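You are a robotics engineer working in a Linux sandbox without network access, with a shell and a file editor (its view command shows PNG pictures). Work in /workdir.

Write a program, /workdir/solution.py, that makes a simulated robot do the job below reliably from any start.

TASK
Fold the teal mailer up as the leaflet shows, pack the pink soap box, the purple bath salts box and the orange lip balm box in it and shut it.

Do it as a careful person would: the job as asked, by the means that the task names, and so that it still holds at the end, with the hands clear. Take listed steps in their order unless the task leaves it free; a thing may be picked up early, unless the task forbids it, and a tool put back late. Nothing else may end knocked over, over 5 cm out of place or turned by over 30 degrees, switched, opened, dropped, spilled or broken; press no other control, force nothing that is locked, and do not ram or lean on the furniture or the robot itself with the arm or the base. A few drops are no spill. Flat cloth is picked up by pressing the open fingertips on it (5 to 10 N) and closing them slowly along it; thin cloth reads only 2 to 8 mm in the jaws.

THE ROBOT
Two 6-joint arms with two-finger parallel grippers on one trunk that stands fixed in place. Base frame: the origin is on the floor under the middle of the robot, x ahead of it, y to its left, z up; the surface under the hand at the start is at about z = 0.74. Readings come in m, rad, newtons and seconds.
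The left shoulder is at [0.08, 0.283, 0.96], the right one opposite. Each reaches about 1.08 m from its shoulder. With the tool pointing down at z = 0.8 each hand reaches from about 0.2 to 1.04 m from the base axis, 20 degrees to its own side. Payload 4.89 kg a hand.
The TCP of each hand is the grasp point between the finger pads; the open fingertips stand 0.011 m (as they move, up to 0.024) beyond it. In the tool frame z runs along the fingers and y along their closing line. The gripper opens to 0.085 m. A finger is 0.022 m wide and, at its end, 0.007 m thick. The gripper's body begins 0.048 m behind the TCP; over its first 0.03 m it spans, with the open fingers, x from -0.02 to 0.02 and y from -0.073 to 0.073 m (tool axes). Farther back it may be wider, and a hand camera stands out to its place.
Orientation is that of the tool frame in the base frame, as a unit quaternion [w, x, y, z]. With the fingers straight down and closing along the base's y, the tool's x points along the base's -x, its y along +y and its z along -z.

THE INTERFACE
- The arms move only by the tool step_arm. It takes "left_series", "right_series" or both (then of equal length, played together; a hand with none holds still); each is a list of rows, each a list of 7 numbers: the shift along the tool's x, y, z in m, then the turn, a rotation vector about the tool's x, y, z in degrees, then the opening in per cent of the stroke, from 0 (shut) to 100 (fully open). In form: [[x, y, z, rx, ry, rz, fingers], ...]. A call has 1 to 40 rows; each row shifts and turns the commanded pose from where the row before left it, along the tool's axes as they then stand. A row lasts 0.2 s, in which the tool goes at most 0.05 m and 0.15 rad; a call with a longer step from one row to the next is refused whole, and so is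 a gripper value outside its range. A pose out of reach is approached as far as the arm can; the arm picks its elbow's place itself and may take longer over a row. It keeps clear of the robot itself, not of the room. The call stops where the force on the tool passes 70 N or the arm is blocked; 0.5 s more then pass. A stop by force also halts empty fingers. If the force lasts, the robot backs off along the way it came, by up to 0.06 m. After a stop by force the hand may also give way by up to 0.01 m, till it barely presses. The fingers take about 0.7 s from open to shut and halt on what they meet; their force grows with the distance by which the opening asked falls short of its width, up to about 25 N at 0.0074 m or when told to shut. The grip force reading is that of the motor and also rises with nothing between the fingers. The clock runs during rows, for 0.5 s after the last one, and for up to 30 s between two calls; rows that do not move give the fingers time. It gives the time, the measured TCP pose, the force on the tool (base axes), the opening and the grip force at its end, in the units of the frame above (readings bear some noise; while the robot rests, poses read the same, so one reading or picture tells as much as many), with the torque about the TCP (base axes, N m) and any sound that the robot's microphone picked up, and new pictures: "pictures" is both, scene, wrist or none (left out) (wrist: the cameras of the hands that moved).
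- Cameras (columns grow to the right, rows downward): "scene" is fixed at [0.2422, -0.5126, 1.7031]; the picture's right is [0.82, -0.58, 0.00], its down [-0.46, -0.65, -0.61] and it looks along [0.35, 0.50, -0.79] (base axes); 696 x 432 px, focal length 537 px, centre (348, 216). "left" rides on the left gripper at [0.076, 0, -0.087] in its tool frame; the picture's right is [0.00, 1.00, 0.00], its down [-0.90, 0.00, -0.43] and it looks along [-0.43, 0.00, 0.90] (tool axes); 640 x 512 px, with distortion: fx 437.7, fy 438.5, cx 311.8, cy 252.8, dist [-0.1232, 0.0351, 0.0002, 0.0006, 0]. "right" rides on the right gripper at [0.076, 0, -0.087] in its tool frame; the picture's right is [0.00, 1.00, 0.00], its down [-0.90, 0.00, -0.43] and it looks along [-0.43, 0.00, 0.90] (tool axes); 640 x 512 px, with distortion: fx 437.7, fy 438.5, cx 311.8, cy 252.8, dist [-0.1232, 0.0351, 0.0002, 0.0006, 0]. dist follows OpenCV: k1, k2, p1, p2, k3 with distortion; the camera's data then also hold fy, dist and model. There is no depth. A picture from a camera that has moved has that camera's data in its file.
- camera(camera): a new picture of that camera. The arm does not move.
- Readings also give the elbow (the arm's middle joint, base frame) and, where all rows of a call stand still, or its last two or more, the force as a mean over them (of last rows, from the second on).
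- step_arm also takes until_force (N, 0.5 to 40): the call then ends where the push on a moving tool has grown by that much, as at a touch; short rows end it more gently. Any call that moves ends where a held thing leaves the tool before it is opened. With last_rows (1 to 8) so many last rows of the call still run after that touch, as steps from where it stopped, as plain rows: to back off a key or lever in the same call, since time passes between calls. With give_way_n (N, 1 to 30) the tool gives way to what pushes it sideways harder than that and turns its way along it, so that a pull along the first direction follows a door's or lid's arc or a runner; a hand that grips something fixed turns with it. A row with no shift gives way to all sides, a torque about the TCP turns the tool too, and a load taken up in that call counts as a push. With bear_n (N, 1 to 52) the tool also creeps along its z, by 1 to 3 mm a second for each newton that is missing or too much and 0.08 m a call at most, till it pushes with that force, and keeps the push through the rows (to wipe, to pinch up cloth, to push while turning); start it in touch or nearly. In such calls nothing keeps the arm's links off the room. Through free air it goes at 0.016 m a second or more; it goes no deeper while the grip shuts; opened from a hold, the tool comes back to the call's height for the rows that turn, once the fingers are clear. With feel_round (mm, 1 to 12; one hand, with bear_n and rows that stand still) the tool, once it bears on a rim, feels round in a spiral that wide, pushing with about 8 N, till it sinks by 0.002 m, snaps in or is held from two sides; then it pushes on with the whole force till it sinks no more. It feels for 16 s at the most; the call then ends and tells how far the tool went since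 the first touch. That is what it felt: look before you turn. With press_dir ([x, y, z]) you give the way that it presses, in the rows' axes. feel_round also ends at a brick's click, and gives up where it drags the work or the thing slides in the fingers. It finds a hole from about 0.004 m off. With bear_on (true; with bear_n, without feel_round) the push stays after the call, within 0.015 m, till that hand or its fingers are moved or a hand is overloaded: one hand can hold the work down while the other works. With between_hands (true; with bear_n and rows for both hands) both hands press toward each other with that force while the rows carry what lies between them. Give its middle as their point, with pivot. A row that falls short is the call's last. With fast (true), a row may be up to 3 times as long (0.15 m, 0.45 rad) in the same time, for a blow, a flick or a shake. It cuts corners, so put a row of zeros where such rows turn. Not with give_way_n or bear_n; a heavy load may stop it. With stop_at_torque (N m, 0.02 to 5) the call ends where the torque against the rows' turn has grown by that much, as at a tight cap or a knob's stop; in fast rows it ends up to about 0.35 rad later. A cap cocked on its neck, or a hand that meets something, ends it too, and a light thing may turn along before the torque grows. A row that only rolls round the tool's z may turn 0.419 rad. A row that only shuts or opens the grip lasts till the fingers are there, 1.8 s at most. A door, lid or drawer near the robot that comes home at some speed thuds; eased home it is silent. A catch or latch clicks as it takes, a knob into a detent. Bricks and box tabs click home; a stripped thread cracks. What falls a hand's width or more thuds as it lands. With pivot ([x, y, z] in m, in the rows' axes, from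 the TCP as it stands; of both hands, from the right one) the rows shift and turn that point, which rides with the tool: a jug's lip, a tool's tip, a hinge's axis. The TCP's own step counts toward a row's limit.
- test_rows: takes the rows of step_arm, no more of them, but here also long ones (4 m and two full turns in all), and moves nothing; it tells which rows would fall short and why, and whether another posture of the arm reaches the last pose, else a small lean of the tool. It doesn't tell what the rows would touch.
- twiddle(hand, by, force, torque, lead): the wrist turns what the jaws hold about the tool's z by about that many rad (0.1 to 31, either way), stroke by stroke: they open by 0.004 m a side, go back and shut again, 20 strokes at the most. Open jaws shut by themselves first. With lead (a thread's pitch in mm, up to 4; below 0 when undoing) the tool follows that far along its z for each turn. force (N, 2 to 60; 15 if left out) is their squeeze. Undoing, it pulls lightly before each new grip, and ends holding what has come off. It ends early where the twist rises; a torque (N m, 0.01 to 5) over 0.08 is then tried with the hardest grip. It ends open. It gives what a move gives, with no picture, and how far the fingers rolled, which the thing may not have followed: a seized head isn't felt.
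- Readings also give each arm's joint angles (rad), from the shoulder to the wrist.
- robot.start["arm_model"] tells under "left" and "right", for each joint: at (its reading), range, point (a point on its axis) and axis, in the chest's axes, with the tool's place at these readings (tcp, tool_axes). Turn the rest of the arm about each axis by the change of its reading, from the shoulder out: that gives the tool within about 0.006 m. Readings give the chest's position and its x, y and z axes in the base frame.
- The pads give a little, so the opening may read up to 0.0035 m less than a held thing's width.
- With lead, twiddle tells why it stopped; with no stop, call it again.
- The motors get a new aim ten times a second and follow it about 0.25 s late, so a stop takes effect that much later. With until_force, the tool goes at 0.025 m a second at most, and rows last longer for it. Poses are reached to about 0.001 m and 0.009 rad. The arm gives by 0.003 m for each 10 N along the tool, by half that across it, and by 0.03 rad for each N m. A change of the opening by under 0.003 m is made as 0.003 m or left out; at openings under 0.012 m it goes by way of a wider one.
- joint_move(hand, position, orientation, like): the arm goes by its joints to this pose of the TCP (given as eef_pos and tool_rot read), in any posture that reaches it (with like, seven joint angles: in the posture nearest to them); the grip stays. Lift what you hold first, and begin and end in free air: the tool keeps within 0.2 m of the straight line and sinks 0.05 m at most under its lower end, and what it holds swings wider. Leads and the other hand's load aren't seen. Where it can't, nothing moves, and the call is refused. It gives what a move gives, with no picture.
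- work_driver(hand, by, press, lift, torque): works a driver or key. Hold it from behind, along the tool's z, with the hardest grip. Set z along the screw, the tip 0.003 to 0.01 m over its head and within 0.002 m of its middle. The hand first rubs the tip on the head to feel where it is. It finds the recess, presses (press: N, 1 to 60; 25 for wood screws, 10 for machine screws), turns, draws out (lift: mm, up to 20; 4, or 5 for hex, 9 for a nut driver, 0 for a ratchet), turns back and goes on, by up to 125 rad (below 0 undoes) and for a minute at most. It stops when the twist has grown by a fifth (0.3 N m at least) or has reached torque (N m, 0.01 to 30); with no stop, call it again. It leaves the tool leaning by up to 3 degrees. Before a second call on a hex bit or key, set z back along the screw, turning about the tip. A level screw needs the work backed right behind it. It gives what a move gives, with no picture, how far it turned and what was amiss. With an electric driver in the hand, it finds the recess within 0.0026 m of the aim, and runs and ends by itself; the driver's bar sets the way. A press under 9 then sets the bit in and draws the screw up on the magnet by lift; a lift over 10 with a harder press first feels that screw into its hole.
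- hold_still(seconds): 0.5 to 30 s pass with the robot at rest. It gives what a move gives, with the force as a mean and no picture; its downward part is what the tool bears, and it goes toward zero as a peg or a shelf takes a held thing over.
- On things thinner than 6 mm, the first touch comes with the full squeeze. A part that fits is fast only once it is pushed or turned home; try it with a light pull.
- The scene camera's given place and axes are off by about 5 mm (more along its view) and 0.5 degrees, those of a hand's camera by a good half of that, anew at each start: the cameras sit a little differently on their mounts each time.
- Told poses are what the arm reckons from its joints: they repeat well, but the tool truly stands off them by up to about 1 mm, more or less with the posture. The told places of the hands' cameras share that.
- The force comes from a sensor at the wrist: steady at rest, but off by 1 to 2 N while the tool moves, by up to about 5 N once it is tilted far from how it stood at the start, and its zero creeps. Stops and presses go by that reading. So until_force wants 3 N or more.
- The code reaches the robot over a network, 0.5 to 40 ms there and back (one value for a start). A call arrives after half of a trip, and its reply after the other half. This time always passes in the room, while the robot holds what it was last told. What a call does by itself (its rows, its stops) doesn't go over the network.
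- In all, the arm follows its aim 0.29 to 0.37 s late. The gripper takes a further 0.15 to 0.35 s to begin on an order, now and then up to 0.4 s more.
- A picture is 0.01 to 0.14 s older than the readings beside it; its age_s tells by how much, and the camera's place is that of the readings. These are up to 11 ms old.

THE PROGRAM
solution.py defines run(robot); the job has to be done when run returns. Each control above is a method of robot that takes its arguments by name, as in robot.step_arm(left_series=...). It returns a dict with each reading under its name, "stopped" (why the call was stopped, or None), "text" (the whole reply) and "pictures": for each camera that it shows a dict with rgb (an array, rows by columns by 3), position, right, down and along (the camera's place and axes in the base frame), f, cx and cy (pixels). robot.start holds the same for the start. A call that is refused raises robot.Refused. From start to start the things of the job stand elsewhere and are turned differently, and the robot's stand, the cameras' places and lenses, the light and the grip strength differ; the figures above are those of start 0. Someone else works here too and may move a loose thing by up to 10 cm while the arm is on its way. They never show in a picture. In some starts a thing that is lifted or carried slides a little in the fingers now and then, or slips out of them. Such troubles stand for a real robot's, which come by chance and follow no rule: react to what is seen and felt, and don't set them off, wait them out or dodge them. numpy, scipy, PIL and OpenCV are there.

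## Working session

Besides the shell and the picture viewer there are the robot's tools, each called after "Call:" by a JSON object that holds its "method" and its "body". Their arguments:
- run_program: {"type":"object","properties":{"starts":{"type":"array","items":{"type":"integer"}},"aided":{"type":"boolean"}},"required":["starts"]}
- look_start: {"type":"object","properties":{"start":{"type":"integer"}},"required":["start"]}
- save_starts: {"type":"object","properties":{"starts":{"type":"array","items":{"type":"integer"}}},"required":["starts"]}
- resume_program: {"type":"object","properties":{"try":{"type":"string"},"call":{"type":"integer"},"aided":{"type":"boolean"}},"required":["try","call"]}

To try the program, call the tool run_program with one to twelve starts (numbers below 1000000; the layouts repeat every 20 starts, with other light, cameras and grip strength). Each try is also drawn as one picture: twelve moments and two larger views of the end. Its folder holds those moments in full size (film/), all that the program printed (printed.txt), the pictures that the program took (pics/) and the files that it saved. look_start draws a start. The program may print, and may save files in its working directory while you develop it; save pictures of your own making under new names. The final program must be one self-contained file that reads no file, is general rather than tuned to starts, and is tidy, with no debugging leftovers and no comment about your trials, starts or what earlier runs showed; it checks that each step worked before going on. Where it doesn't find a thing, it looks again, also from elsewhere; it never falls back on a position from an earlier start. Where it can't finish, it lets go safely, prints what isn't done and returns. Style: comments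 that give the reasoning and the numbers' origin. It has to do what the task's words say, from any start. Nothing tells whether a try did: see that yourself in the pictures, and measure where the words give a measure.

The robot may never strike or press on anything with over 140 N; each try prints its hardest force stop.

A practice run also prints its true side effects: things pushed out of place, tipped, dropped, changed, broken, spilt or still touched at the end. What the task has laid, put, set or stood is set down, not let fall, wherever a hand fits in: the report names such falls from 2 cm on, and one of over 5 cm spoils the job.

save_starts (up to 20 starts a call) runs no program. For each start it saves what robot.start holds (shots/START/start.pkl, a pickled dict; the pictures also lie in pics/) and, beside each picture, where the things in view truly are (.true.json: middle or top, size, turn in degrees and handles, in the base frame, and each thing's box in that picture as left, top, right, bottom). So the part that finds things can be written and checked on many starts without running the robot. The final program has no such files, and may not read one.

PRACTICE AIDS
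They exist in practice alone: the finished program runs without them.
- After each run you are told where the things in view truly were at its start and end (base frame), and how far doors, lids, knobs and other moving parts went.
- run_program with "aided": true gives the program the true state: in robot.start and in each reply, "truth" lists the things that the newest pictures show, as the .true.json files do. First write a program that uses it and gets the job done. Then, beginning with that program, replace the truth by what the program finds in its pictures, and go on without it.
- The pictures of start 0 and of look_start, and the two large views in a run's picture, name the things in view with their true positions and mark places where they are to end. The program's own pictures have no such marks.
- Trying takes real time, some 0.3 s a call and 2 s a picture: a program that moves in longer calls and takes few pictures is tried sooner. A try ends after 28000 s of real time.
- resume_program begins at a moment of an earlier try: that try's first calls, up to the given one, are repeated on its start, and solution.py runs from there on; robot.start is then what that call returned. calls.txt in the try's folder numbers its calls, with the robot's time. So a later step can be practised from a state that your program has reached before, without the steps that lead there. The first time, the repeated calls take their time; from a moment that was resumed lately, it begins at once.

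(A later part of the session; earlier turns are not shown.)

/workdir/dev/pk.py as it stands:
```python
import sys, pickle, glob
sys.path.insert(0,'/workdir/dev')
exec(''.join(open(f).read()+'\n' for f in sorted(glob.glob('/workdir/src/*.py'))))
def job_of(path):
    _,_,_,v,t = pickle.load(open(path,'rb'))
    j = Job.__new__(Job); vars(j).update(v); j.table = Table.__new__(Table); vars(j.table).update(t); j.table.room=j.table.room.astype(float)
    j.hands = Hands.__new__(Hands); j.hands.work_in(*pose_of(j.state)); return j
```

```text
truly, parts that move: teal mailer front wall turns from 90 (shut) to 0 (open) degrees: 0 at the start, 0 to 138.5 on the way, 89.4 at the end; teal mailer left front ear turns from 90 (shut) to 0 (open) degrees: -0 at the start, -7.4 to 146.7 on the way, 89.5 at the end; teal mailer right front ear turns from 90 (shut) to 0 (open) degrees: -0 at the start, -7.4 to 145.6 on the way, 89.5 at the end; teal mailer right inner wall turns from 90 (shut) to 0 (open) degrees: 0 at the start, 0 to 122.7 on the way, 85.9 at the end; teal mailer left outer wall turns from 90 (shut) to 0 (open) degrees: -0 at the start, -0 to 90.4 on the way, 89.6 at the end; teal mailer left wall top turns from 90 (shut) to 0 (open) degrees: 0 at the start, -0.1 to 99 on the way, 93.4 at the end; teal mailer right wall top turns from 90 (shut) to 0 (open) degrees: 0 at the start, -0.4 to 94.7 on the way, 93.4 at the end; teal mailer left inner wall turns from 90 (shut) to 0 (open) degrees: 0 at the start, -0.1 to 109.9 on the way, 86 at the end
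The mailer is folded, packed and shut.

start 130: the program ran to its end; ended at 990 s after 439 calls; force stops 0; side effects: none; picture: runs/075_start130/film.png
truly, at the start (base frame, m): teal mailer middle [0.539, 0.219, 0.741], turned 18.0 degrees; pink soap box middle [0.668, 0.481, 0.75], turned -36.0 degrees; teal mailer inside top [0.538, 0.223, 0.743], turned 18.0 degrees; purple bath salts box middle [0.565, 0.0, 0.749], turned 11.0 degrees; orange lip balm box middle [0.629, -0.125, 0.749], turned -159.0 degrees; teal mailer front wall middle [0.566, 0.135, 0.741], turned to 0.0 degrees (shut 90.0, open 0.0); teal mailer left front ear middle [0.456, 0.101, 0.741], turned to -0.0 degrees (shut 90.0, open 0.0); teal mailer right front ear middle [0.675, 0.171, 0.741], turned to -0.0 degrees (shut 90.0, open 0.0); teal mailer tuck flap middle [0.459, 0.467, 0.741], turned to -0.0 degrees (shut 90.0, open 0.0); teal mailer lid middle [0.485, 0.387, 0.741], turned to -0.0 degrees (shut 90.0, open 0.0); teal mailer left outer wall middle [0.419, 0.181, 0.741], turned to -0.0 degrees (shut 90.0, open 0.0); teal mailer right lid wing middle [0.586, 0.42, 0.741], turned to 0.0 degrees (shut 90.0, open 0.0); teal mailer left wall top middle [0.385, 0.17, 0.741], turned to 0.0 degrees (shut 90.0, open 0.0); teal mailer left inner wall middle [0.351, 0.159, 0.741], turned to 0.0 degrees (shut 90.0, open 0.0); teal mailer left lid wing middle [0.384, 0.355, 0.741], turned to 0.0 degrees (shut 90.0, open 0.0); teal mailer back wall middle [0.512, 0.304, 0.741], turned to -0.0 degrees (shut 90.0, open 0.0)
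truly, at the end (base frame, m): teal mailer middle [0.441, 0.09, 0.741], turned -86.0 degrees; teal mailer left wall top middle [0.434, 0.18, 0.806], turned to 94.3 degrees (shut 90.0, open 0.0); teal mailer right wall top middle [0.447, 0.0, 0.806], turned to 93.0 degrees (shut 90.0, open 0.0); teal mailer lid middle [0.441, 0.09, 0.807], turned to 88.3 degrees (shut 90.0, open 0.0); teal mailer left lid wing middle [0.434, 0.173, 0.783], turned to 89.0 degrees (shut 90.0, open 0.0); teal mailer right lid wing middle [0.446, 0.008, 0.783], turned to 89.0 degrees (shut 90.0, open 0.0); teal mailer left front ear middle [0.402, 0.178, 0.773], turned to 89.5 degrees (shut 90.0, open 0.0); teal mailer right front ear middle [0.415, -0.002, 0.773], turned to 89.5 degrees (shut 90.0, open 0.0); teal mailer tuck flap middle [0.387, 0.087, 0.779], turned to 91.3 degrees (shut 90.0, open 0.0); teal mailer left inner wall middle [0.434, 0.177, 0.774], turned to 85.1 degrees (shut 90.0, open 0.0); teal mailer left outer wall middle [0.434, 0.184, 0.774], turned to 89.6 degrees (shut 90.0, open 0.0); teal mailer right inner wall middle [0.447, 0.004, 0.774], turned to 86.4 degrees (shut 90.0, open 0.0); teal mailer right outer wall middle [0.447, -0.003, 0.774], turned to 89.6 degrees (shut 90.0, open 0.0); teal mailer front wall middle [0.384, 0.086, 0.774], turned to 89.3 degrees (shut 90.0, open 0.0); teal mailer back wall middle [0.496, 0.094, 0.774], turned to 91.1 degrees (shut 90.0, open 0.0)
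truly, parts that move: teal mailer front wall turns from 90 (shut) to 0 (open) degrees: 0 at the start, 0 to 138.3 on the way, 89.3 at the end; teal mailer left front ear turns from 90 (shut) to 0 (open) degrees: -0 at the start, -7 to 148 on the way, 89.5 at the end; teal mailer right front ear turns from 90 (shut) to 0 (open) degrees: -0 at the start, -7 to 145 on the way, 89.5 at the end; teal mailer tuck flap turns from 90 (shut) to 0 (open) degrees: -0 at the start, -0 to 122 on the way, 91.3 at the end; teal mailer lid turns from 90 (shut) to 0 (open) degrees: -0 at the start, -2 to 88.3 on the way, 88.3 at the end; teal mailer left outer wall turns from 90 (shut) to 0 (open) degrees: -0 at the start, -0 to 90.4 on the way, 89.6 at the end; teal mailer right lid wing turns from 90 (shut) to 0 (open) degrees: 0 at the start, -1 to 158.3 on the way, 89 at the end; teal mailer left wall top turns from 90 (shut) to 0 (open) degrees: 0 at the start, 0 to 99.6 on the way, 94.3 at the end
bring the mailer into reach: the box is not between the fingers
pack the purple bath salts box: stopped in row 15 (left hand): the held thing left the tool; the commanded pose is now the measured one
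The mailer is folded, packed and shut.

start 133: the program ran to its end; ended at 920 s after 391 calls; force stops 0; side effects: none; picture: runs/075_start133/film.png
truly, at the start (base frame, m): teal mailer middle [0.474, 0.183, 0.741], turned -103.0 degrees; pink soap box middle [0.697, 0.415, 0.75], turned 135.0 degrees; teal mailer inside top [0.477, 0.182, 0.743], turned -103.0 degrees; purple bath salts box middle [0.586, -0.045, 0.749], turned -114.0 degrees; orange lip balm box middle [0.676, -0.028, 0.749], turned -9.0 degrees; teal mailer right lid wing middle [0.621, 0.039, 0.741], turned to 0.0 degrees (shut 90.0, open 0.0); teal mailer left inner wall middle [0.519, 0.375, 0.741], turned to 0.0 degrees (shut 90.0, open 0.0); teal mailer left wall top middle [0.511, 0.34, 0.741], turned to 0.0 degrees (shut 90.0, open 0.0); teal mailer right back ear middle [0.532, 0.051, 0.741], turned to 0.0 degrees (shut 90.0, open 0.0); teal mailer left outer wall middle [0.503, 0.306, 0.741], turned to -0.0 degrees (shut 90.0, open 0.0); teal mailer left front ear middle [0.415, 0.315, 0.741], turned to -0.0 degrees (shut 90.0, open 0.0); mailer leaflet middle [0.825, -0.294, 0.873], turned -78.0 degrees; teal mailer left back ear middle [0.586, 0.275, 0.741], turned to 0.0 degrees (shut 90.0, open 0.0); teal mailer tuck flap middle [0.727, 0.122, 0.741], turned to -0.0 degrees (shut 90.0, open 0.0); teal mailer lid middle [0.645, 0.142, 0.741], turned to -0.0 degrees (shut 90.0, open 0.0); teal mailer right inner wall middle [0.428, -0.009, 0.741], turned to 0.0 degrees (shut 90.0, open 0.0)
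truly, at the end (base frame, m): teal mailer middle [0.443, 0.022, 0.741], turned -86.0 degrees; teal mailer left wall top middle [0.437, 0.112, 0.806], turned to 93.5 degrees (shut 90.0, open 0.0); teal mailer right wall top middle [0.448, -0.068, 0.806], turned to 93.1 degrees (shut 90.0, open 0.0); teal mailer lid middle [0.443, 0.022, 0.807], turned to 88.3 degrees (shut 90.0, open 0.0); teal mailer left lid wing middle [0.438, 0.103, 0.783], turned to 90.9 degrees (shut 90.0, open 0.0); teal mailer right lid wing middle [0.448, -0.061, 0.783], turned to 89.0 degrees (shut 90.0, open 0.0); teal mailer right front ear middle [0.417, -0.07, 0.773], turned to 89.5 degrees (shut 90.0, open 0.0); teal mailer left front ear middle [0.406, 0.11, 0.773], turned to 89.5 degrees (shut 90.0, open 0.0); teal mailer tuck flap middle [0.389, 0.018, 0.779], turned to 91.4 degrees (shut 90.0, open 0.0); teal mailer left inner wall middle [0.438, 0.108, 0.774], turned to 85.9 degrees (shut 90.0, open 0.0); teal mailer right inner wall middle [0.448, -0.065, 0.774], turned to 86.2 degrees (shut 90.0, open 0.0); teal mailer left outer wall middle [0.437, 0.115, 0.774], turned to 89.6 degrees (shut 90.0, open 0.0); teal mailer right outer wall middle [0.449, -0.072, 0.774], turned to 89.6 degrees (shut 90.0, open 0.0); teal mailer front wall middle [0.386, 0.018, 0.774], turned to 89.2 degrees (shut 90.0, open 0.0); teal mailer back wall middle [0.499, 0.025, 0.774], turned to 91.1 degrees (shut 90.0, open 0.0)
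truly, parts that move: teal mailer right lid wing turns from 90 (shut) to 0 (open) degrees: 0 at the start, -0.9 to 154.1 on the way, 89 at the end; teal mailer left inner wall turns from 90 (shut) to 0 (open) degrees: 0 at the start, 0 to 109.3 on the way, 85.9 at the end; teal mailer left wall top turns from 90 (shut) to 0 (open) degrees: 0 at the start, 0 to 99.5 on the way, 93.5 at the end; teal mailer right back ear turns from 90 (shut) to 0 (open) degrees: 0 at the start, -4.6 to 137 on the way, 89.5 at the end; teal mailer left outer wall turns from 90 (shut) to 0 (open) degrees: -0 at the start, -0 to 90.4 on the way, 89.6 at the end; teal mailer left front ear turns from 90 (shut) to 0 (open) degrees: -0 at the start, -6.4 to 145.7 on the way, 89.5 at the end; teal mailer left back ear turns from 90 (shut) to 0 (open) degrees: 0 at the start, -1.1 to 140.5 on the way, 89.5 at the end; teal mailer tuck flap turns from 90 (shut) to 0 (open) degrees: -0 at the start, -0 to 124 on the way, 91.4 at the end
The mailer is folded, packed and shut.

start 136: the program ran to its end; ended at 918 s after 403 calls; force stops 0; side effects: none; picture: runs/075_start136/film.png
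truly, at the start (base frame, m): teal mailer middle [0.613, 0.222, 0.741], turned -75.0 degrees; pink soap box middle [0.568, 0.524, 0.75], turned 49.0 degrees; teal mailer inside top [0.617, 0.223, 0.743], turned -75.0 degrees; purple bath salts box middle [0.68, -0.052, 0.749], turned -103.0 degrees; orange lip balm box middle [0.721, -0.19, 0.749], turned -61.0 degrees; teal mailer left front ear middle [0.498, 0.31, 0.741], turned to -0.0 degrees (shut 90.0, open 0.0); teal mailer left inner wall middle [0.561, 0.412, 0.741], turned to 0.0 degrees (shut 90.0, open 0.0); teal mailer left wall top middle [0.57, 0.378, 0.741], turned to 0.0 degrees (shut 90.0, open 0.0); teal mailer left outer wall middle [0.58, 0.344, 0.741], turned to -0.0 degrees (shut 90.0, open 0.0); teal mailer right inner wall middle [0.665, 0.032, 0.741], turned to 0.0 degrees (shut 90.0, open 0.0); teal mailer right front ear middle [0.559, 0.088, 0.741], turned to -0.0 degrees (shut 90.0, open 0.0); teal mailer right wall top middle [0.656, 0.066, 0.741], turned to 0.0 degrees (shut 90.0, open 0.0); teal mailer front wall middle [0.527, 0.199, 0.741], turned to 0.0 degrees (shut 90.0, open 0.0); teal mailer left back ear middle [0.667, 0.356, 0.741], turned to 0.0 degrees (shut 90.0, open 0.0); teal mailer right outer wall middle [0.646, 0.101, 0.741], turned to -0.0 degrees (shut 90.0, open 0.0); teal mailer back wall middle [0.699, 0.246, 0.741], turned to -0.0 degrees (shut 90.0, open 0.0)
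truly, at the end (base frame, m): teal mailer middle [0.543, 0.032, 0.741], turned -82.0 degrees; teal mailer left wall top middle [0.532, 0.121, 0.806], turned to 93.2 degrees (shut 90.0, open 0.0); teal mailer right wall top middle [0.555, -0.058, 0.806], turned to 93.5 degrees (shut 90.0, open 0.0); teal mailer lid middle [0.544, 0.032, 0.806], turned to 88.9 degrees (shut 90.0, open 0.0); teal mailer left lid wing middle [0.533, 0.113, 0.782], turned to 90.2 degrees (shut 90.0, open 0.0); teal mailer right lid wing middle [0.554, -0.05, 0.782], turned to 89.0 degrees (shut 90.0, open 0.0); teal mailer left front ear middle [0.5, 0.117, 0.773], turned to 89.5 degrees (shut 90.0, open 0.0); teal mailer left inner wall middle [0.532, 0.117, 0.774], turned to 86.2 degrees (shut 90.0, open 0.0); teal mailer left outer wall middle [0.531, 0.124, 0.774], turned to 89.6 degrees (shut 90.0, open 0.0); teal mailer right front ear middle [0.524, -0.062, 0.773], turned to 89.5 degrees (shut 90.0, open 0.0); teal mailer tuck flap middle [0.49, 0.024, 0.777], turned to 90.7 degrees (shut 90.0, open 0.0); teal mailer right inner wall middle [0.555, -0.054, 0.774], turned to 85.8 degrees (shut 90.0, open 0.0); teal mailer right outer wall middle [0.556, -0.061, 0.774], turned to 89.6 degrees (shut 90.0, open 0.0); teal mailer front wall middle [0.487, 0.024, 0.774], turned to 89.2 degrees (shut 90.0, open 0.0); teal mailer back wall middle [0.599, 0.039, 0.774], turned to 91.1 degrees (shut 90.0, open 0.0)
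truly, parts that move: teal mailer left front ear turns from 90 (shut) to 0 (open) degrees: -0 at the start, -5.6 to 145.9 on the way, 89.5 at the end; teal mailer left inner wall turns from 90 (shut) to 0 (open) degrees: 0 at the start, 0 to 107.1 on the way, 86.2 at the end; teal mailer left wall top turns from 90 (shut) to 0 (open) degrees: 0 at the start, 0 to 94.5 on the way, 93.2 at the end; teal mailer left outer wall turns from 90 (shut) to 0 (open) degrees: -0 at the start, -0 to 90.4 on the way, 89.6 at the end; teal mailer right inner wall turns from 90 (shut) to 0 (open) degrees: 0 at the start, 0 to 124.7 on the way, 85.8 at the end; teal mailer right front ear turns from 90 (shut) to 0 (open) degrees: -0 at the start, -5.6 to 146 on the way, 89.5 at the end; teal mailer right wall top turns from 90 (shut) to 0 (open) degrees: 0 at the start, -0.4 to 94.8 on the way, 93.5 at the end; teal mailer front wall turns from 90 (shut) to 0 (open) degrees: 0 at the start, 0 to 137.6 on the way, 89.2 at the end
pack the pink soap box: the box is not between the fingers
The mailer is folded, packed and shut.

start 137: the program ran to its end; ended at 943 s after 425 calls; force stops 0; side effects: none; picture: runs/075_start137/film.png
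truly, at the start (base frame, m): teal mailer middle [0.456, 0.188, 0.741], turned -108.0 degrees; pink soap box middle [0.636, 0.432, 0.75], turned 154.0 degrees; teal mailer inside top [0.46, 0.186, 0.743], turned -108.0 degrees; purple bath salts box middle [0.538, -0.017, 0.749], turned -21.0 degrees; orange lip balm box middle [0.594, -0.199, 0.749], turned 92.0 degrees; teal mailer left inner wall middle [0.518, 0.375, 0.741], turned to 0.0 degrees (shut 90.0, open 0.0); teal mailer left wall top middle [0.507, 0.341, 0.741], turned to 0.0 degrees (shut 90.0, open 0.0); teal mailer left outer wall middle [0.496, 0.307, 0.741], turned to -0.0 degrees (shut 90.0, open 0.0); mailer leaflet middle [0.758, -0.274, 0.873], turned -92.0 degrees; teal mailer left front ear middle [0.409, 0.324, 0.741], turned to -0.0 degrees (shut 90.0, open 0.0); teal mailer right lid wing middle [0.59, 0.031, 0.741], turned to 0.0 degrees (shut 90.0, open 0.0); teal mailer left back ear middle [0.575, 0.269, 0.741], turned to 0.0 degrees (shut 90.0, open 0.0); teal mailer right back ear middle [0.503, 0.051, 0.741], turned to 0.0 degrees (shut 90.0, open 0.0); teal mailer right inner wall middle [0.394, 0.001, 0.741], turned to 0.0 degrees (shut 90.0, open 0.0); teal mailer right wall top middle [0.405, 0.034, 0.741], turned to 0.0 degrees (shut 90.0, open 0.0); teal mailer right outer wall middle [0.416, 0.068, 0.741], turned to -0.0 degrees (shut 90.0, open 0.0)
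truly, at the end (base frame, m): teal mailer middle [0.443, 0.036, 0.741], turned -86.0 degrees; teal mailer left wall top middle [0.437, 0.126, 0.806], turned to 93.2 degrees (shut 90.0, open 0.0); teal mailer right wall top middle [0.45, -0.054, 0.806], turned to 93.4 degrees (shut 90.0, open 0.0); teal mailer lid middle [0.444, 0.036, 0.806], turned to 89.1 degrees (shut 90.0, open 0.0); teal mailer left lid wing middle [0.438, 0.117, 0.782], turned to 90.7 degrees (shut 90.0, open 0.0); teal mailer right lid wing middle [0.449, -0.046, 0.782], turned to 89.1 degrees (shut 90.0, open 0.0); teal mailer right front ear middle [0.418, -0.056, 0.773], turned to 89.5 degrees (shut 90.0, open 0.0); teal mailer left inner wall middle [0.437, 0.122, 0.774], turned to 86.2 degrees (shut 90.0, open 0.0); teal mailer left outer wall middle [0.437, 0.129, 0.774], turned to 89.6 degrees (shut 90.0, open 0.0); teal mailer tuck flap middle [0.39, 0.032, 0.777], turned to 90.6 degrees (shut 90.0, open 0.0); teal mailer right inner wall middle [0.449, -0.05, 0.774], turned to 85.9 degrees (shut 90.0, open 0.0); teal mailer right outer wall middle [0.45, -0.058, 0.774], turned to 89.6 degrees (shut 90.0, open 0.0); teal mailer front wall middle [0.387, 0.032, 0.774], turned to 89.4 degrees (shut 90.0, open 0.0); teal mailer back wall middle [0.499, 0.04, 0.774], turned to 91.0 degrees (shut 90.0, open 0.0)
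truly, parts that move: teal mailer left inner wall turns from 90 (shut) to 0 (open) degrees: 0 at the start, -0.1 to 109.3 on the way, 86.2 at the end; teal mailer left wall top turns from 90 (shut) to 0 (open) degrees: 0 at the start, -0.1 to 99 on the way, 93.2 at the end; teal mailer left outer wall turns from 90 (shut) to 0 (open) degrees: -0 at the start, -0 to 90.4 on the way, 89.6 at the end; teal mailer left front ear turns from 90 (shut) to 0 (open) degrees: -0 at the start, -4.2 to 145.9 on the way, 89.5 at the end; teal mailer right lid wing turns from 90 (shut) to 0 (open) degrees: 0 at the start, -1.7 to 156.3 on the way, 89.1 at the end; teal mailer left back ear turns from 90 (shut) to 0 (open) degrees: 0 at the start, -1.1 to 139.1 on the way, 89.5 at the end; teal mailer right back ear turns from 90 (shut) to 0 (open) degrees: 0 at the start, -5.6 to 138.5 on the way, 89.5 at the end; teal mailer right inner wall turns from 90 (shut) to 0 (open) degrees: 0 at the start, 0 to 123.6 on the way, 85.9 at the end
The mailer is folded, packed and shut.

start 139: the program ran to its end; ended at 839 s after 359 calls; force stops 0; side effects: none; picture: runs/075_start139/film.png
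truly, at the start (base frame, m): teal mailer middle [0.442, 0.231, 0.741], turned -87.0 degrees; pink soap box middle [0.66, 0.445, 0.75], turned 78.0 degrees; teal mailer inside top [0.446, 0.232, 0.743], turned -87.0 degrees; purple bath salts box middle [0.641, 0.035, 0.749], turned -85.0 degrees; orange lip balm box middle [0.652, -0.165, 0.749], turned -42.0 degrees; teal mailer left back ear middle [0.523, 0.351, 0.741], turned to 0.0 degrees (shut 90.0, open 0.0); teal mailer left wall top middle [0.433, 0.393, 0.741], turned to 0.0 degrees (shut 90.0, open 0.0); teal mailer left outer wall middle [0.435, 0.357, 0.741], turned to -0.0 degrees (shut 90.0, open 0.0); teal mailer left inner wall middle [0.431, 0.428, 0.741], turned to 0.0 degrees (shut 90.0, open 0.0); teal mailer left lid wing middle [0.613, 0.347, 0.741], turned to 0.0 degrees (shut 90.0, open 0.0); teal mailer back wall middle [0.531, 0.236, 0.741], turned to -0.0 degrees (shut 90.0, open 0.0); teal mailer left front ear middle [0.348, 0.341, 0.741], turned to -0.0 degrees (shut 90.0, open 0.0); teal mailer lid middle [0.619, 0.241, 0.741], turned to -0.0 degrees (shut 90.0, open 0.0); teal mailer right inner wall middle [0.454, 0.034, 0.741], turned to 0.0 degrees (shut 90.0, open 0.0); teal mailer right wall top middle [0.452, 0.07, 0.741], turned to 0.0 degrees (shut 90.0, open 0.0); teal mailer tuck flap middle [0.702, 0.246, 0.741], turned to -0.0 degrees (shut 90.0, open 0.0)
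truly, at the end (base frame, m): teal mailer middle [0.444, 0.084, 0.741], turned -86.0 degrees; teal mailer left wall top middle [0.438, 0.174, 0.806], turned to 93.5 degrees (shut 90.0, open 0.0); teal mailer right wall top middle [0.449, -0.006, 0.806], turned to 93.6 degrees (shut 90.0, open 0.0); teal mailer lid middle [0.444, 0.084, 0.806], turned to 90.1 degrees (shut 90.0, open 0.0); teal mailer left lid wing middle [0.439, 0.166, 0.781], turned to 90.9 degrees (shut 90.0, open 0.0); teal mailer right lid wing middle [0.45, 0.002, 0.781], turned to 89.0 degrees (shut 90.0, open 0.0); teal mailer right front ear middle [0.418, -0.008, 0.773], turned to 89.5 degrees (shut 90.0, open 0.0); teal mailer left inner wall middle [0.438, 0.17, 0.774], turned to 85.9 degrees (shut 90.0, open 0.0); teal mailer left outer wall middle [0.438, 0.177, 0.774], turned to 89.6 degrees (shut 90.0, open 0.0); teal mailer right inner wall middle [0.449, -0.002, 0.774], turned to 85.7 degrees (shut 90.0, open 0.0); teal mailer right outer wall middle [0.45, -0.009, 0.774], turned to 89.6 degrees (shut 90.0, open 0.0); teal mailer tuck flap middle [0.39, 0.081, 0.775], turned to 89.5 degrees (shut 90.0, open 0.0); teal mailer front wall middle [0.387, 0.081, 0.774], turned to 89.5 degrees (shut 90.0, open 0.0); teal mailer back wall middle [0.5, 0.088, 0.774], turned to 90.9 degrees (shut 90.0, open 0.0)
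truly, parts that move: teal mailer left back ear turns from 90 (shut) to 0 (open) degrees: 0 at the start, -1.2 to 139.8 on the way, 89.5 at the end; teal mailer left wall top turns from 90 (shut) to 0 (open) degrees: 0 at the start, 0 to 98.7 on the way, 93.5 at the end; teal mailer left outer wall turns from 90 (shut) to 0 (open) degrees: -0 at the start, -0 to 90.4 on the way, 89.6 at the end; teal mailer left inner wall turns from 90 (shut) to 0 (open) degrees: 0 at the start, 0 to 109.5 on the way, 85.9 at the end; teal mailer left lid wing turns from 90 (shut) to 0 (open) degrees: 0 at the start, -0.7 to 159.4 on the way, 90.9 at the end; teal mailer back wall turns from 90 (shut) to 0 (open) degrees: -0 at the start, -0 to 90.9 on the way, 90.9 at the end; teal mailer left front ear turns from 90 (shut) to 0 (open) degrees: -0 at the start, -7.3 to 145.4 on the way, 89.5 at the end; teal mailer lid turns from 90 (shut) to 0 (open) degrees: -0 at the start, -1.4 to 90.1 on the way, 90.1 at the end
The mailer is folded, packed and shut.

start 132: the program ran to its end; ended at 911 s after 413 calls; force stops 0; side effects: none; picture: runs/075_start132/film.png
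truly, at the start (base frame, m): teal mailer middle [0.585, 0.232, 0.741], turned -50.0 degrees; pink soap box middle [0.465, 0.511, 0.75], turned 115.0 degrees; teal mailer inside top [0.589, 0.235, 0.743], turned -50.0 degrees; purple bath salts box middle [0.585, -0.05, 0.749], turned -5.0 degrees; orange lip balm box middle [0.755, -0.08, 0.749], turned 17.0 degrees; teal mailer left inner wall middle [0.46, 0.384, 0.741], turned to 0.0 degrees (shut 90.0, open 0.0); teal mailer left wall top middle [0.482, 0.357, 0.741], turned to 0.0 degrees (shut 90.0, open 0.0); teal mailer left outer wall middle [0.505, 0.329, 0.741], turned to -0.0 degrees (shut 90.0, open 0.0); teal mailer left back ear middle [0.58, 0.377, 0.741], turned to 0.0 degrees (shut 90.0, open 0.0); teal mailer left lid wing middle [0.654, 0.427, 0.741], turned to 0.0 degrees (shut 90.0, open 0.0); teal mailer left front ear middle [0.445, 0.265, 0.741], turned to -0.0 degrees (shut 90.0, open 0.0); teal mailer right front ear middle [0.591, 0.088, 0.741], turned to -0.0 degrees (shut 90.0, open 0.0); teal mailer back wall middle [0.654, 0.289, 0.741], turned to -0.0 degrees (shut 90.0, open 0.0); teal mailer lid middle [0.721, 0.345, 0.741], turned to -0.0 degrees (shut 90.0, open 0.0); teal mailer front wall middle [0.517, 0.176, 0.741], turned to 0.0 degrees (shut 90.0, open 0.0); teal mailer right inner wall middle [0.711, 0.081, 0.741], turned to 0.0 degrees (shut 90.0, open 0.0)
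truly, at the end (base frame, m): teal mailer middle [0.46, 0.025, 0.741], turned -78.0 degrees; teal mailer left wall top middle [0.441, 0.114, 0.806], turned to 93.0 degrees (shut 90.0, open 0.0); teal mailer right wall top middle [0.478, -0.063, 0.806], turned to 93.9 degrees (shut 90.0, open 0.0); teal mailer lid middle [0.46, 0.025, 0.806], turned to 89.5 degrees (shut 90.0, open 0.0); teal mailer left lid wing middle [0.443, 0.106, 0.782], turned to 89.9 degrees (shut 90.0, open 0.0); teal mailer right lid wing middle [0.477, -0.056, 0.782], turned to 88.3 degrees (shut 90.0, open 0.0); teal mailer left inner wall middle [0.442, 0.11, 0.774], turned to 86.4 degrees (shut 90.0, open 0.0); teal mailer left outer wall middle [0.441, 0.117, 0.774], turned to 89.6 degrees (shut 90.0, open 0.0); teal mailer right front ear middle [0.447, -0.069, 0.773], turned to 89.5 degrees (shut 90.0, open 0.0); teal mailer tuck flap middle [0.407, 0.014, 0.776], turned to 90.1 degrees (shut 90.0, open 0.0); teal mailer front wall middle [0.404, 0.014, 0.774], turned to 89.3 degrees (shut 90.0, open 0.0); teal mailer right inner wall middle [0.477, -0.06, 0.774], turned to 86.2 degrees (shut 90.0, open 0.0); teal mailer right outer wall middle [0.479, -0.066, 0.774], turned to 89.6 degrees (shut 90.0, open 0.0); teal mailer back wall middle [0.514, 0.037, 0.774], turned to 91.1 degrees (shut 90.0, open 0.0)
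truly, parts that move: teal mailer left inner wall turns from 90 (shut) to 0 (open) degrees: 0 at the start, 0 to 109.4 on the way, 86.4 at the end; teal mailer left wall top turns from 90 (shut) to 0 (open) degrees: 0 at the start, -0.1 to 94.2 on the way, 93 at the end; teal mailer left outer wall turns from 90 (shut) to 0 (open) degrees: -0 at the start, -0 to 90.4 on the way, 89.6 at the end; teal mailer left back ear turns from 90 (shut) to 0 (open) degrees: 0 at the start, -1.2 to 143.4 on the way, 89.5 at the end; teal mailer left lid wing turns from 90 (shut) to 0 (open) degrees: 0 at the start, -0.2 to 158.3 on the way, 89.9 at the end; teal mailer left front ear turns from 90 (shut) to 0 (open) degrees: -0 at the start, -6.5 to 145.9 on the way, 89.5 at the end; teal mailer right front ear turns from 90 (shut) to 0 (open) degrees: -0 at the start, -6.5 to 144.6 on the way, 89.5 at the end; teal mailer back wall turns from 90 (shut) to 0 (open) degrees: -0 at the start, -0 to 91.5 on the way, 91.1 at the end
pack the pink soap box: stopped in row 4 (left hand): the held thing left the tool; the commanded pose is now the measured one
The mailer is folded, packed and shut.

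start 142: the program ran to its end; ended at 936 s after 398 calls; force stops 0; side effects: none; picture: runs/075_start142/film.png
truly, at the start (base frame, m): teal mailer middle [0.511, 0.193, 0.741], turned -93.0 degrees; pink soap box middle [0.622, 0.479, 0.75], turned 167.0 degrees; teal mailer inside top [0.515, 0.192, 0.743], turned -93.0 degrees; purple bath salts box middle [0.717, -0.006, 0.749], turned -40.0 degrees; orange lip balm box middle [0.665, -0.091, 0.749], turned 6.0 degrees; teal mailer right inner wall middle [0.502, -0.004, 0.741], turned to 0.0 degrees (shut 90.0, open 0.0); teal mailer right wall top middle [0.503, 0.031, 0.741], turned to 0.0 degrees (shut 90.0, open 0.0); teal mailer right outer wall middle [0.505, 0.067, 0.741], turned to -0.0 degrees (shut 90.0, open 0.0); teal mailer right back ear middle [0.593, 0.074, 0.741], turned to 0.0 degrees (shut 90.0, open 0.0); teal mailer left inner wall middle [0.52, 0.389, 0.741], turned to 0.0 degrees (shut 90.0, open 0.0); teal mailer left wall top middle [0.519, 0.354, 0.741], turned to 0.0 degrees (shut 90.0, open 0.0); teal mailer left back ear middle [0.604, 0.303, 0.741], turned to 0.0 degrees (shut 90.0, open 0.0); teal mailer left outer wall middle [0.517, 0.318, 0.741], turned to -0.0 degrees (shut 90.0, open 0.0); teal mailer right lid wing middle [0.682, 0.078, 0.741], turned to 0.0 degrees (shut 90.0, open 0.0); teal mailer right front ear middle [0.418, 0.082, 0.741], turned to -0.0 degrees (shut 90.0, open 0.0); teal mailer left lid wing middle [0.692, 0.29, 0.741], turned to 0.0 degrees (shut 90.0, open 0.0)
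truly, at the end (base frame, m): teal mailer middle [0.539, 0.048, 0.741], turned -87.0 degrees; teal mailer left wall top middle [0.534, 0.138, 0.806], turned to 93.2 degrees (shut 90.0, open 0.0); teal mailer right wall top middle [0.544, -0.042, 0.806], turned to 93.0 degrees (shut 90.0, open 0.0); teal mailer lid middle [0.54, 0.048, 0.806], turned to 89.0 degrees (shut 90.0, open 0.0); teal mailer left lid wing middle [0.535, 0.13, 0.782], turned to 90.1 degrees (shut 90.0, open 0.0); teal mailer right lid wing middle [0.544, -0.035, 0.782], turned to 89.0 degrees (shut 90.0, open 0.0); teal mailer right front ear middle [0.513, -0.044, 0.773], turned to 89.5 degrees (shut 90.0, open 0.0); teal mailer left inner wall middle [0.534, 0.134, 0.774], turned to 86.2 degrees (shut 90.0, open 0.0); teal mailer left outer wall middle [0.534, 0.141, 0.774], turned to 89.6 degrees (shut 90.0, open 0.0); teal mailer tuck flap middle [0.485, 0.045, 0.777], turned to 90.6 degrees (shut 90.0, open 0.0); teal mailer right inner wall middle [0.544, -0.039, 0.774], turned to 86.4 degrees (shut 90.0, open 0.0); teal mailer right outer wall middle [0.545, -0.046, 0.774], turned to 89.6 degrees (shut 90.0, open 0.0); teal mailer front wall middle [0.482, 0.044, 0.774], turned to 89.3 degrees (shut 90.0, open 0.0); teal mailer back wall middle [0.595, 0.051, 0.774], turned to 91.1 degrees (shut 90.0, open 0.0)
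truly, parts that move: teal mailer right inner wall turns from 90 (shut) to 0 (open) degrees: 0 at the start, 0 to 121.5 on the way, 86.4 at the end; teal mailer right wall top turns from 90 (shut) to 0 (open) degrees: 0 at the start, -0.5 to 94.3 on the way, 93 at the end; teal mailer right outer wall turns from 90 (shut) to 0 (open) degrees: -0 at the start, -0 to 95.5 on the way, 89.6 at the end; teal mailer right back ear turns from 90 (shut) to 0 (open) degrees: 0 at the start, -6.2 to 141.1 on the way, 89.5 at the end; teal mailer left inner wall turns from 90 (shut) to 0 (open) degrees: 0 at the start, 0 to 109.8 on the way, 86.2 at the end; teal mailer left wall top turns from 90 (shut) to 0 (open) degrees: 0 at the start, 0 to 94.6 on the way, 93.2 at the end; teal mailer left back ear turns from 90 (shut) to 0 (open) degrees: 0 at the start, -1.1 to 139.5 on the way, 89.5 at the end; teal mailer left outer wall turns from 90 (shut) to 0 (open) degrees: -0 at the start, -0 to 90.4 on the way, 89.6 at the end
pack the orange lip balm box: the fingers met something above the table
The mailer is folded, packed and shut.

start 151: the program ran to its end; ended at 1115 s after 478 calls; force stops 0; side effects: none; picture: runs/075_start151/film.png
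truly, at the start (base frame, m): teal mailer middle [0.749, 0.305, 0.741], turned 155.0 degrees; pink soap box middle [0.692, 0.566, 0.75], turned 11.0 degrees; teal mailer inside top [0.747, 0.302, 0.743], turned 155.0 degrees; purple bath salts box middle [0.827, 0.017, 0.749], turned -91.0 degrees; orange lip balm box middle [0.907, 0.098, 0.749], turned 73.0 degrees; teal mailer right front ear middle [0.681, 0.433, 0.741], turned to -0.0 degrees (shut 90.0, open 0.0); teal mailer right wall top middle [0.602, 0.373, 0.741], turned to 0.0 degrees (shut 90.0, open 0.0); teal mailer right inner wall middle [0.57, 0.388, 0.741], turned to 0.0 degrees (shut 90.0, open 0.0); teal mailer right outer wall middle [0.634, 0.358, 0.741], turned to -0.0 degrees (shut 90.0, open 0.0); teal mailer front wall middle [0.786, 0.386, 0.741], turned to 0.0 degrees (shut 90.0, open 0.0); teal mailer right back ear middle [0.608, 0.274, 0.741], turned to 0.0 degrees (shut 90.0, open 0.0); teal mailer tuck flap middle [0.64, 0.069, 0.741], turned to -0.0 degrees (shut 90.0, open 0.0); teal mailer back wall middle [0.712, 0.224, 0.741], turned to -0.0 degrees (shut 90.0, open 0.0); teal mailer lid middle [0.675, 0.145, 0.741], turned to -0.0 degrees (shut 90.0, open 0.0); teal mailer left front ear middle [0.89, 0.337, 0.741], turned to -0.0 degrees (shut 90.0, open 0.0); teal mailer right lid wing middle [0.579, 0.189, 0.741], turned to 0.0 degrees (shut 90.0, open 0.0)
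truly, at the end (base frame, m): teal mailer middle [0.601, 0.081, 0.741], turned -84.0 degrees; teal mailer left wall top middle [0.592, 0.171, 0.806], turned to 93.2 degrees (shut 90.0, open 0.0); teal mailer right wall top middle [0.61, -0.009, 0.806], turned to 93.1 degrees (shut 90.0, open 0.0); teal mailer lid middle [0.601, 0.081, 0.806], turned to 89.0 degrees (shut 90.0, open 0.0); teal mailer left lid wing middle [0.593, 0.163, 0.782], turned to 89.0 degrees (shut 90.0, open 0.0); teal mailer right lid wing middle [0.61, -0.001, 0.782], turned to 89.0 degrees (shut 90.0, open 0.0); teal mailer left front ear middle [0.56, 0.167, 0.773], turned to 89.5 degrees (shut 90.0, open 0.0); teal mailer right front ear middle [0.579, -0.012, 0.773], turned to 89.5 degrees (shut 90.0, open 0.0); teal mailer left inner wall middle [0.592, 0.167, 0.774], turned to 86.2 degrees (shut 90.0, open 0.0); teal mailer left outer wall middle [0.592, 0.174, 0.774], turned to 89.6 degrees (shut 90.0, open 0.0); teal mailer tuck flap middle [0.547, 0.075, 0.777], turned to 90.6 degrees (shut 90.0, open 0.0); teal mailer right inner wall middle [0.61, -0.005, 0.774], turned to 86.3 degrees (shut 90.0, open 0.0); teal mailer right outer wall middle [0.611, -0.012, 0.774], turned to 89.6 degrees (shut 90.0, open 0.0); teal mailer front wall middle [0.544, 0.075, 0.774], turned to 89.2 degrees (shut 90.0, open 0.0); teal mailer back wall middle [0.657, 0.087, 0.774], turned to 91.2 degrees (shut 90.0, open 0.0)
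truly, parts that move: teal mailer right front ear turns from 90 (shut) to 0 (open) degrees: -0 at the start, -2.4 to 142.9 on the way, 89.5 at the end; teal mailer right wall top turns from 90 (shut) to 0 (open) degrees: 0 at the start, -0.6 to 94.4 on the way, 93.1 at the end; teal mailer right inner wall turns from 90 (shut) to 0 (open) degrees: 0 at the start, 0 to 123.8 on the way, 86.3 at the end; teal mailer right outer wall turns from 90 (shut) to 0 (open) degrees: -0 at the start, -0 to 95.7 on the way, 89.6 at the end; teal mailer front wall turns from 90 (shut) to 0 (open) degrees: 0 at the start, 0 to 135.7 on the way, 89.2 at the end; teal mailer right back ear turns from 90 (shut) to 0 (open) degrees: 0 at the start, -6.1 to 140.8 on the way, 89.5 at the end; teal mailer tuck flap turns from 90 (shut) to 0 (open) degrees: -0 at the start, -0 to 127.7 on the way, 90.6 at the end; teal mailer back wall turns from 90 (shut) to 0 (open) degrees: -0 at the start, -0 to 91.3 on the way, 91.2 at the end
pack the orange lip balm box: the box is not between the fingers
The mailer is folded, packed and shut.

start 154: the program ran to its end; ended at 58 s after 37 calls; force stops 0; side effects: gift on the floor; picture: runs/075_start154/film.png
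truly, at the start (base frame, m): teal mailer middle [0.664, 0.241, 0.741], turned -94.0 degrees; pink soap box middle [0.861, 0.505, 0.75], turned 135.0 degrees; teal mailer inside top [0.668, 0.241, 0.743], turned -94.0 degrees; purple bath salts box middle [0.735, -0.048, 0.749], turned -83.0 degrees; orange lip balm box middle [0.953, -0.042, 0.749], turned 18.0 degrees; teal mailer left front ear middle [0.584, 0.362, 0.741], turned to -0.0 degrees (shut 90.0, open 0.0); teal mailer right inner wall middle [0.651, 0.045, 0.741], turned to 0.0 degrees (shut 90.0, open 0.0); teal mailer right wall top middle [0.654, 0.08, 0.741], turned to 0.0 degrees (shut 90.0, open 0.0); teal mailer front wall middle [0.576, 0.247, 0.741], turned to 0.0 degrees (shut 90.0, open 0.0); teal mailer left wall top middle [0.675, 0.403, 0.741], turned to 0.0 degrees (shut 90.0, open 0.0); teal mailer left outer wall middle [0.672, 0.367, 0.741], turned to -0.0 degrees (shut 90.0, open 0.0); teal mailer left inner wall middle [0.677, 0.438, 0.741], turned to 0.0 degrees (shut 90.0, open 0.0); teal mailer right outer wall middle [0.656, 0.116, 0.741], turned to -0.0 degrees (shut 90.0, open 0.0); teal mailer right front ear middle [0.569, 0.132, 0.741], turned to -0.0 degrees (shut 90.0, open 0.0); teal mailer right back ear middle [0.744, 0.121, 0.741], turned to 0.0 degrees (shut 90.0, open 0.0); small folded green t-shirt middle [0.703, -0.403, 0.771], turned -89.0 degrees
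truly, at the end (base frame, m): teal mailer middle [0.482, 0.174, 0.002], turned -89.0 degrees; pink soap box middle [0.861, 0.505, 0.75], turned 135.0 degrees; teal mailer inside top [0.486, 0.174, 0.003], turned -89.0 degrees; purple bath salts box middle [0.735, -0.048, 0.749], turned -83.0 degrees; orange lip balm box middle [0.953, -0.042, 0.749], turned 18.0 degrees
truly, parts that move: teal mailer left front ear turns from 90 (shut) to 0 (open) degrees: -0 at the start, -0 to -0 on the way, -0 at the end; teal mailer right inner wall turns from 90 (shut) to 0 (open) degrees: 0 at the start, 0 to 0 on the way, 0 at the end; teal mailer right wall top turns from 90 (shut) to 0 (open) degrees: 0 at the start, 0 to 0 on the way, 0 at the end; teal mailer front wall turns from 90 (shut) to 0 (open) degrees: 0 at the start, 0 to 0 on the way, 0 at the end; teal mailer left wall top turns from 90 (shut) to 0 (open) degrees: 0 at the start, 0 to 0 on the way, -0 at the end; teal mailer left outer wall turns from 90 (shut) to 0 (open) degrees: -0 at the start, -0 to -0 on the way, 0 at the end; teal mailer left inner wall turns from 90 (shut) to 0 (open) degrees: 0 at the start, 0 to 0 on the way, 0 at the end; teal mailer right outer wall turns from 90 (shut) to 0 (open) degrees: -0 at the start, -0.1 to -0 on the way, -0.1 at the end
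Stopped: lost sight of the mailer. Not done: bring the mailer into reach, calibrate the cameras, fold the front wall up, bring the mailer into reach, fold the back wall up, bring the mailer into reach, fold the right ears in, fold the left ears in, lock the right wall, lock the left wall, bring the mailer into reach, pack the purple bath salts box, pack the orange lip balm box, pack the pink soap box, bring the mailer into reach, fold the right wing in, fold the left wing in, fold the flap in, shut the lid.
```

```bash
cd /workdir; cat dev/tb.py; ls runs | tail -20; ls runs/075_start154/pics | head -40; cat runs/075_start154/printed.txt | head -40
```

```text
exec(open('/workdir/dev/pk.py').read())
import json, os, re as _re
from PIL import Image
def view(path):
    d=json.load(open(path[:-4]+'.json')); d['rgb']=np.array(Image.open(path).convert('RGB')); 
    return View('left' if 'left' in path else 'right', d), d['rgb']
def surveys():
    out={}
    for d in sorted(glob.glob('/workdir/runs/0*_start*')):
        s=int(d.split('start')[1]); ps=sorted(p for p in glob.glob(d+'/pics/*.png') if '/000_' not in p and 'scene' not in p)[:6]
        js=sorted(glob.glob(d+'/*_job.pkl'))
        if len(ps)==6 and os.path.exists(d+'/001_mailer.pkl') and os.path.exists(d+'/004_item.pkl') and 'span 600' in open(d+'/log.txt').read(600) and int(os.path.basename(ps[-1])[:3])<=10: out[s]=(d,ps)
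    return out
def first(d):
    t=open(d+'/log.txt').read(900)
    m=_re.findall(r'\((-?[\d.]+) (-?[\d.]+) (-?[\d.]+)\) err',t)[:4]; m=np.array(m,float)
    st={'x':m[0,0],'y':m[0,1],'yaw':m[0,2],**dict.fromkeys(HINGES,0.0),**dict.fromkeys(MOUNT_SPREAD,0.0)}
    return st,list(m[1:])
070_start112
070_start114
070_start115
070_start118
071_start112
072_start112
073_start112
074_start112
075_start123
075_start124
075_start126
075_start130
075_start132
075_start133
075_start136
075_start137
075_start139
075_start142
075_start151
075_start154
000_left.json
000_left.png
000_right.json
000_right.png
000_scene.json
000_scene.png
002_left.json
002_left.png
003_right.json
003_right.png
005_left.json
005_left.png
006_right.json
006_right.png
009_left.json
009_left.png
010_right.json
010_right.png
023_left.json
023_left.png
024_right.json
024_right.png
026_left.json
026_left.png
027_right.json
027_right.png
030_left.json
030_left.png
031_right.json
031_right.png
033_left.json
033_left.png
034_right.json
034_right.png
037_left.json
037_left.png
038_right.json
038_right.png
040_left.json
040_left.png
Stopped: lost sight of the mailer. Not done: bring the mailer into reach, calibrate the cameras, fold the front wall up, bring the mailer into reach, fold the back wall up, bring the mailer into reach, fold the right ears in, fold the left ears in, lock the right wall, lock the left wall, bring the mailer into reach, pack the purple bath salts box, pack the orange lip balm box, pack the pink soap box, bring the mailer into reach, fold the right wing in, fold the left wing in, fold the flap in, shut the lid.
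```

```bash
cd /workdir; sed -n '1,400p' src/3_vision.py | grep -n "^class \|^def \|    def " ; wc -l src/*.py; cat dev/mk
```

```text
8:def pose_of(state):
12:class View:
15:    def __init__(self, hand, picture):
56:    def pose(self, state):
60:    def project(self, points, state):
71:    def pick(image, pixels):
76:    def crossings(self, points, along, shading, state, offsets):
85:        def slope(image):
99:def fit_edges(state, spread, views, outline, reaches):
105:    def changed(by):
120:        def misses(by):
138:def mailer_outline(state, eye):
154:def search_pose(state, views, span, spin):
172:def on_teal(state, views):
179:def on_edges(state, views):
190:def agreement(state, views):
220:def improve(state, views, moves, reach, margin):
235:def follow_mailer(state, expected, free, views, span, spin):
255:def item_edges(item, spacing=4):
267:def find_item(item, views, state, around, span):
292:            def values(image, points):
303:    def outline(pose, eye):
304:        def placed(trial, points=place):
317:class Table:
321:    def __init__(self, views, state, boxes):
343:    def clearance(self, points):
   71 src/1_head.py
  106 src/2_model.py
  346 src/3_vision.py
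  210 src/4_hands.py
  168 src/5_ways.py
  785 src/6_job.py
 1686 total
#!/usr/bin/env python3
"""mk [final] | [override] [stop=TEXT] [resume=RUN:LOOK] [extra=FILE]"""
import sys,glob,base64,zlib,pickle
A=dict((a.split('=',1)+[True])[:2] for a in sys.argv[1:])
s='\n\n'.join(open(f).read().rstrip('\n')+'\n' for f in sorted(glob.glob('/workdir/src/*.py')))
if 'final' not in A:
    R=''
    if 'resume' in A:
        run,k=A['resume'].split(':'); d=glob.glob(f'/workdir/runs/{run}*')[0]; b=open(f'{d}/{int(k):03d}_job.pkl','rb').read(); R=base64.b64encode(zlib.compress(b)).decode(); print('resume',d.split('/')[-1],'call',pickle.loads(b)[2])
    s+=f"\nOVERRIDE={'override' in A}\nSTOP_AT={A.get('stop','')!r}\nRESUME={R!r}\n"+open('/workdir/dev/hook.py').read()
    if 'extra' in A: s+=open(A['extra']).read()
open('/workdir/solution.py','w').write(s)
```

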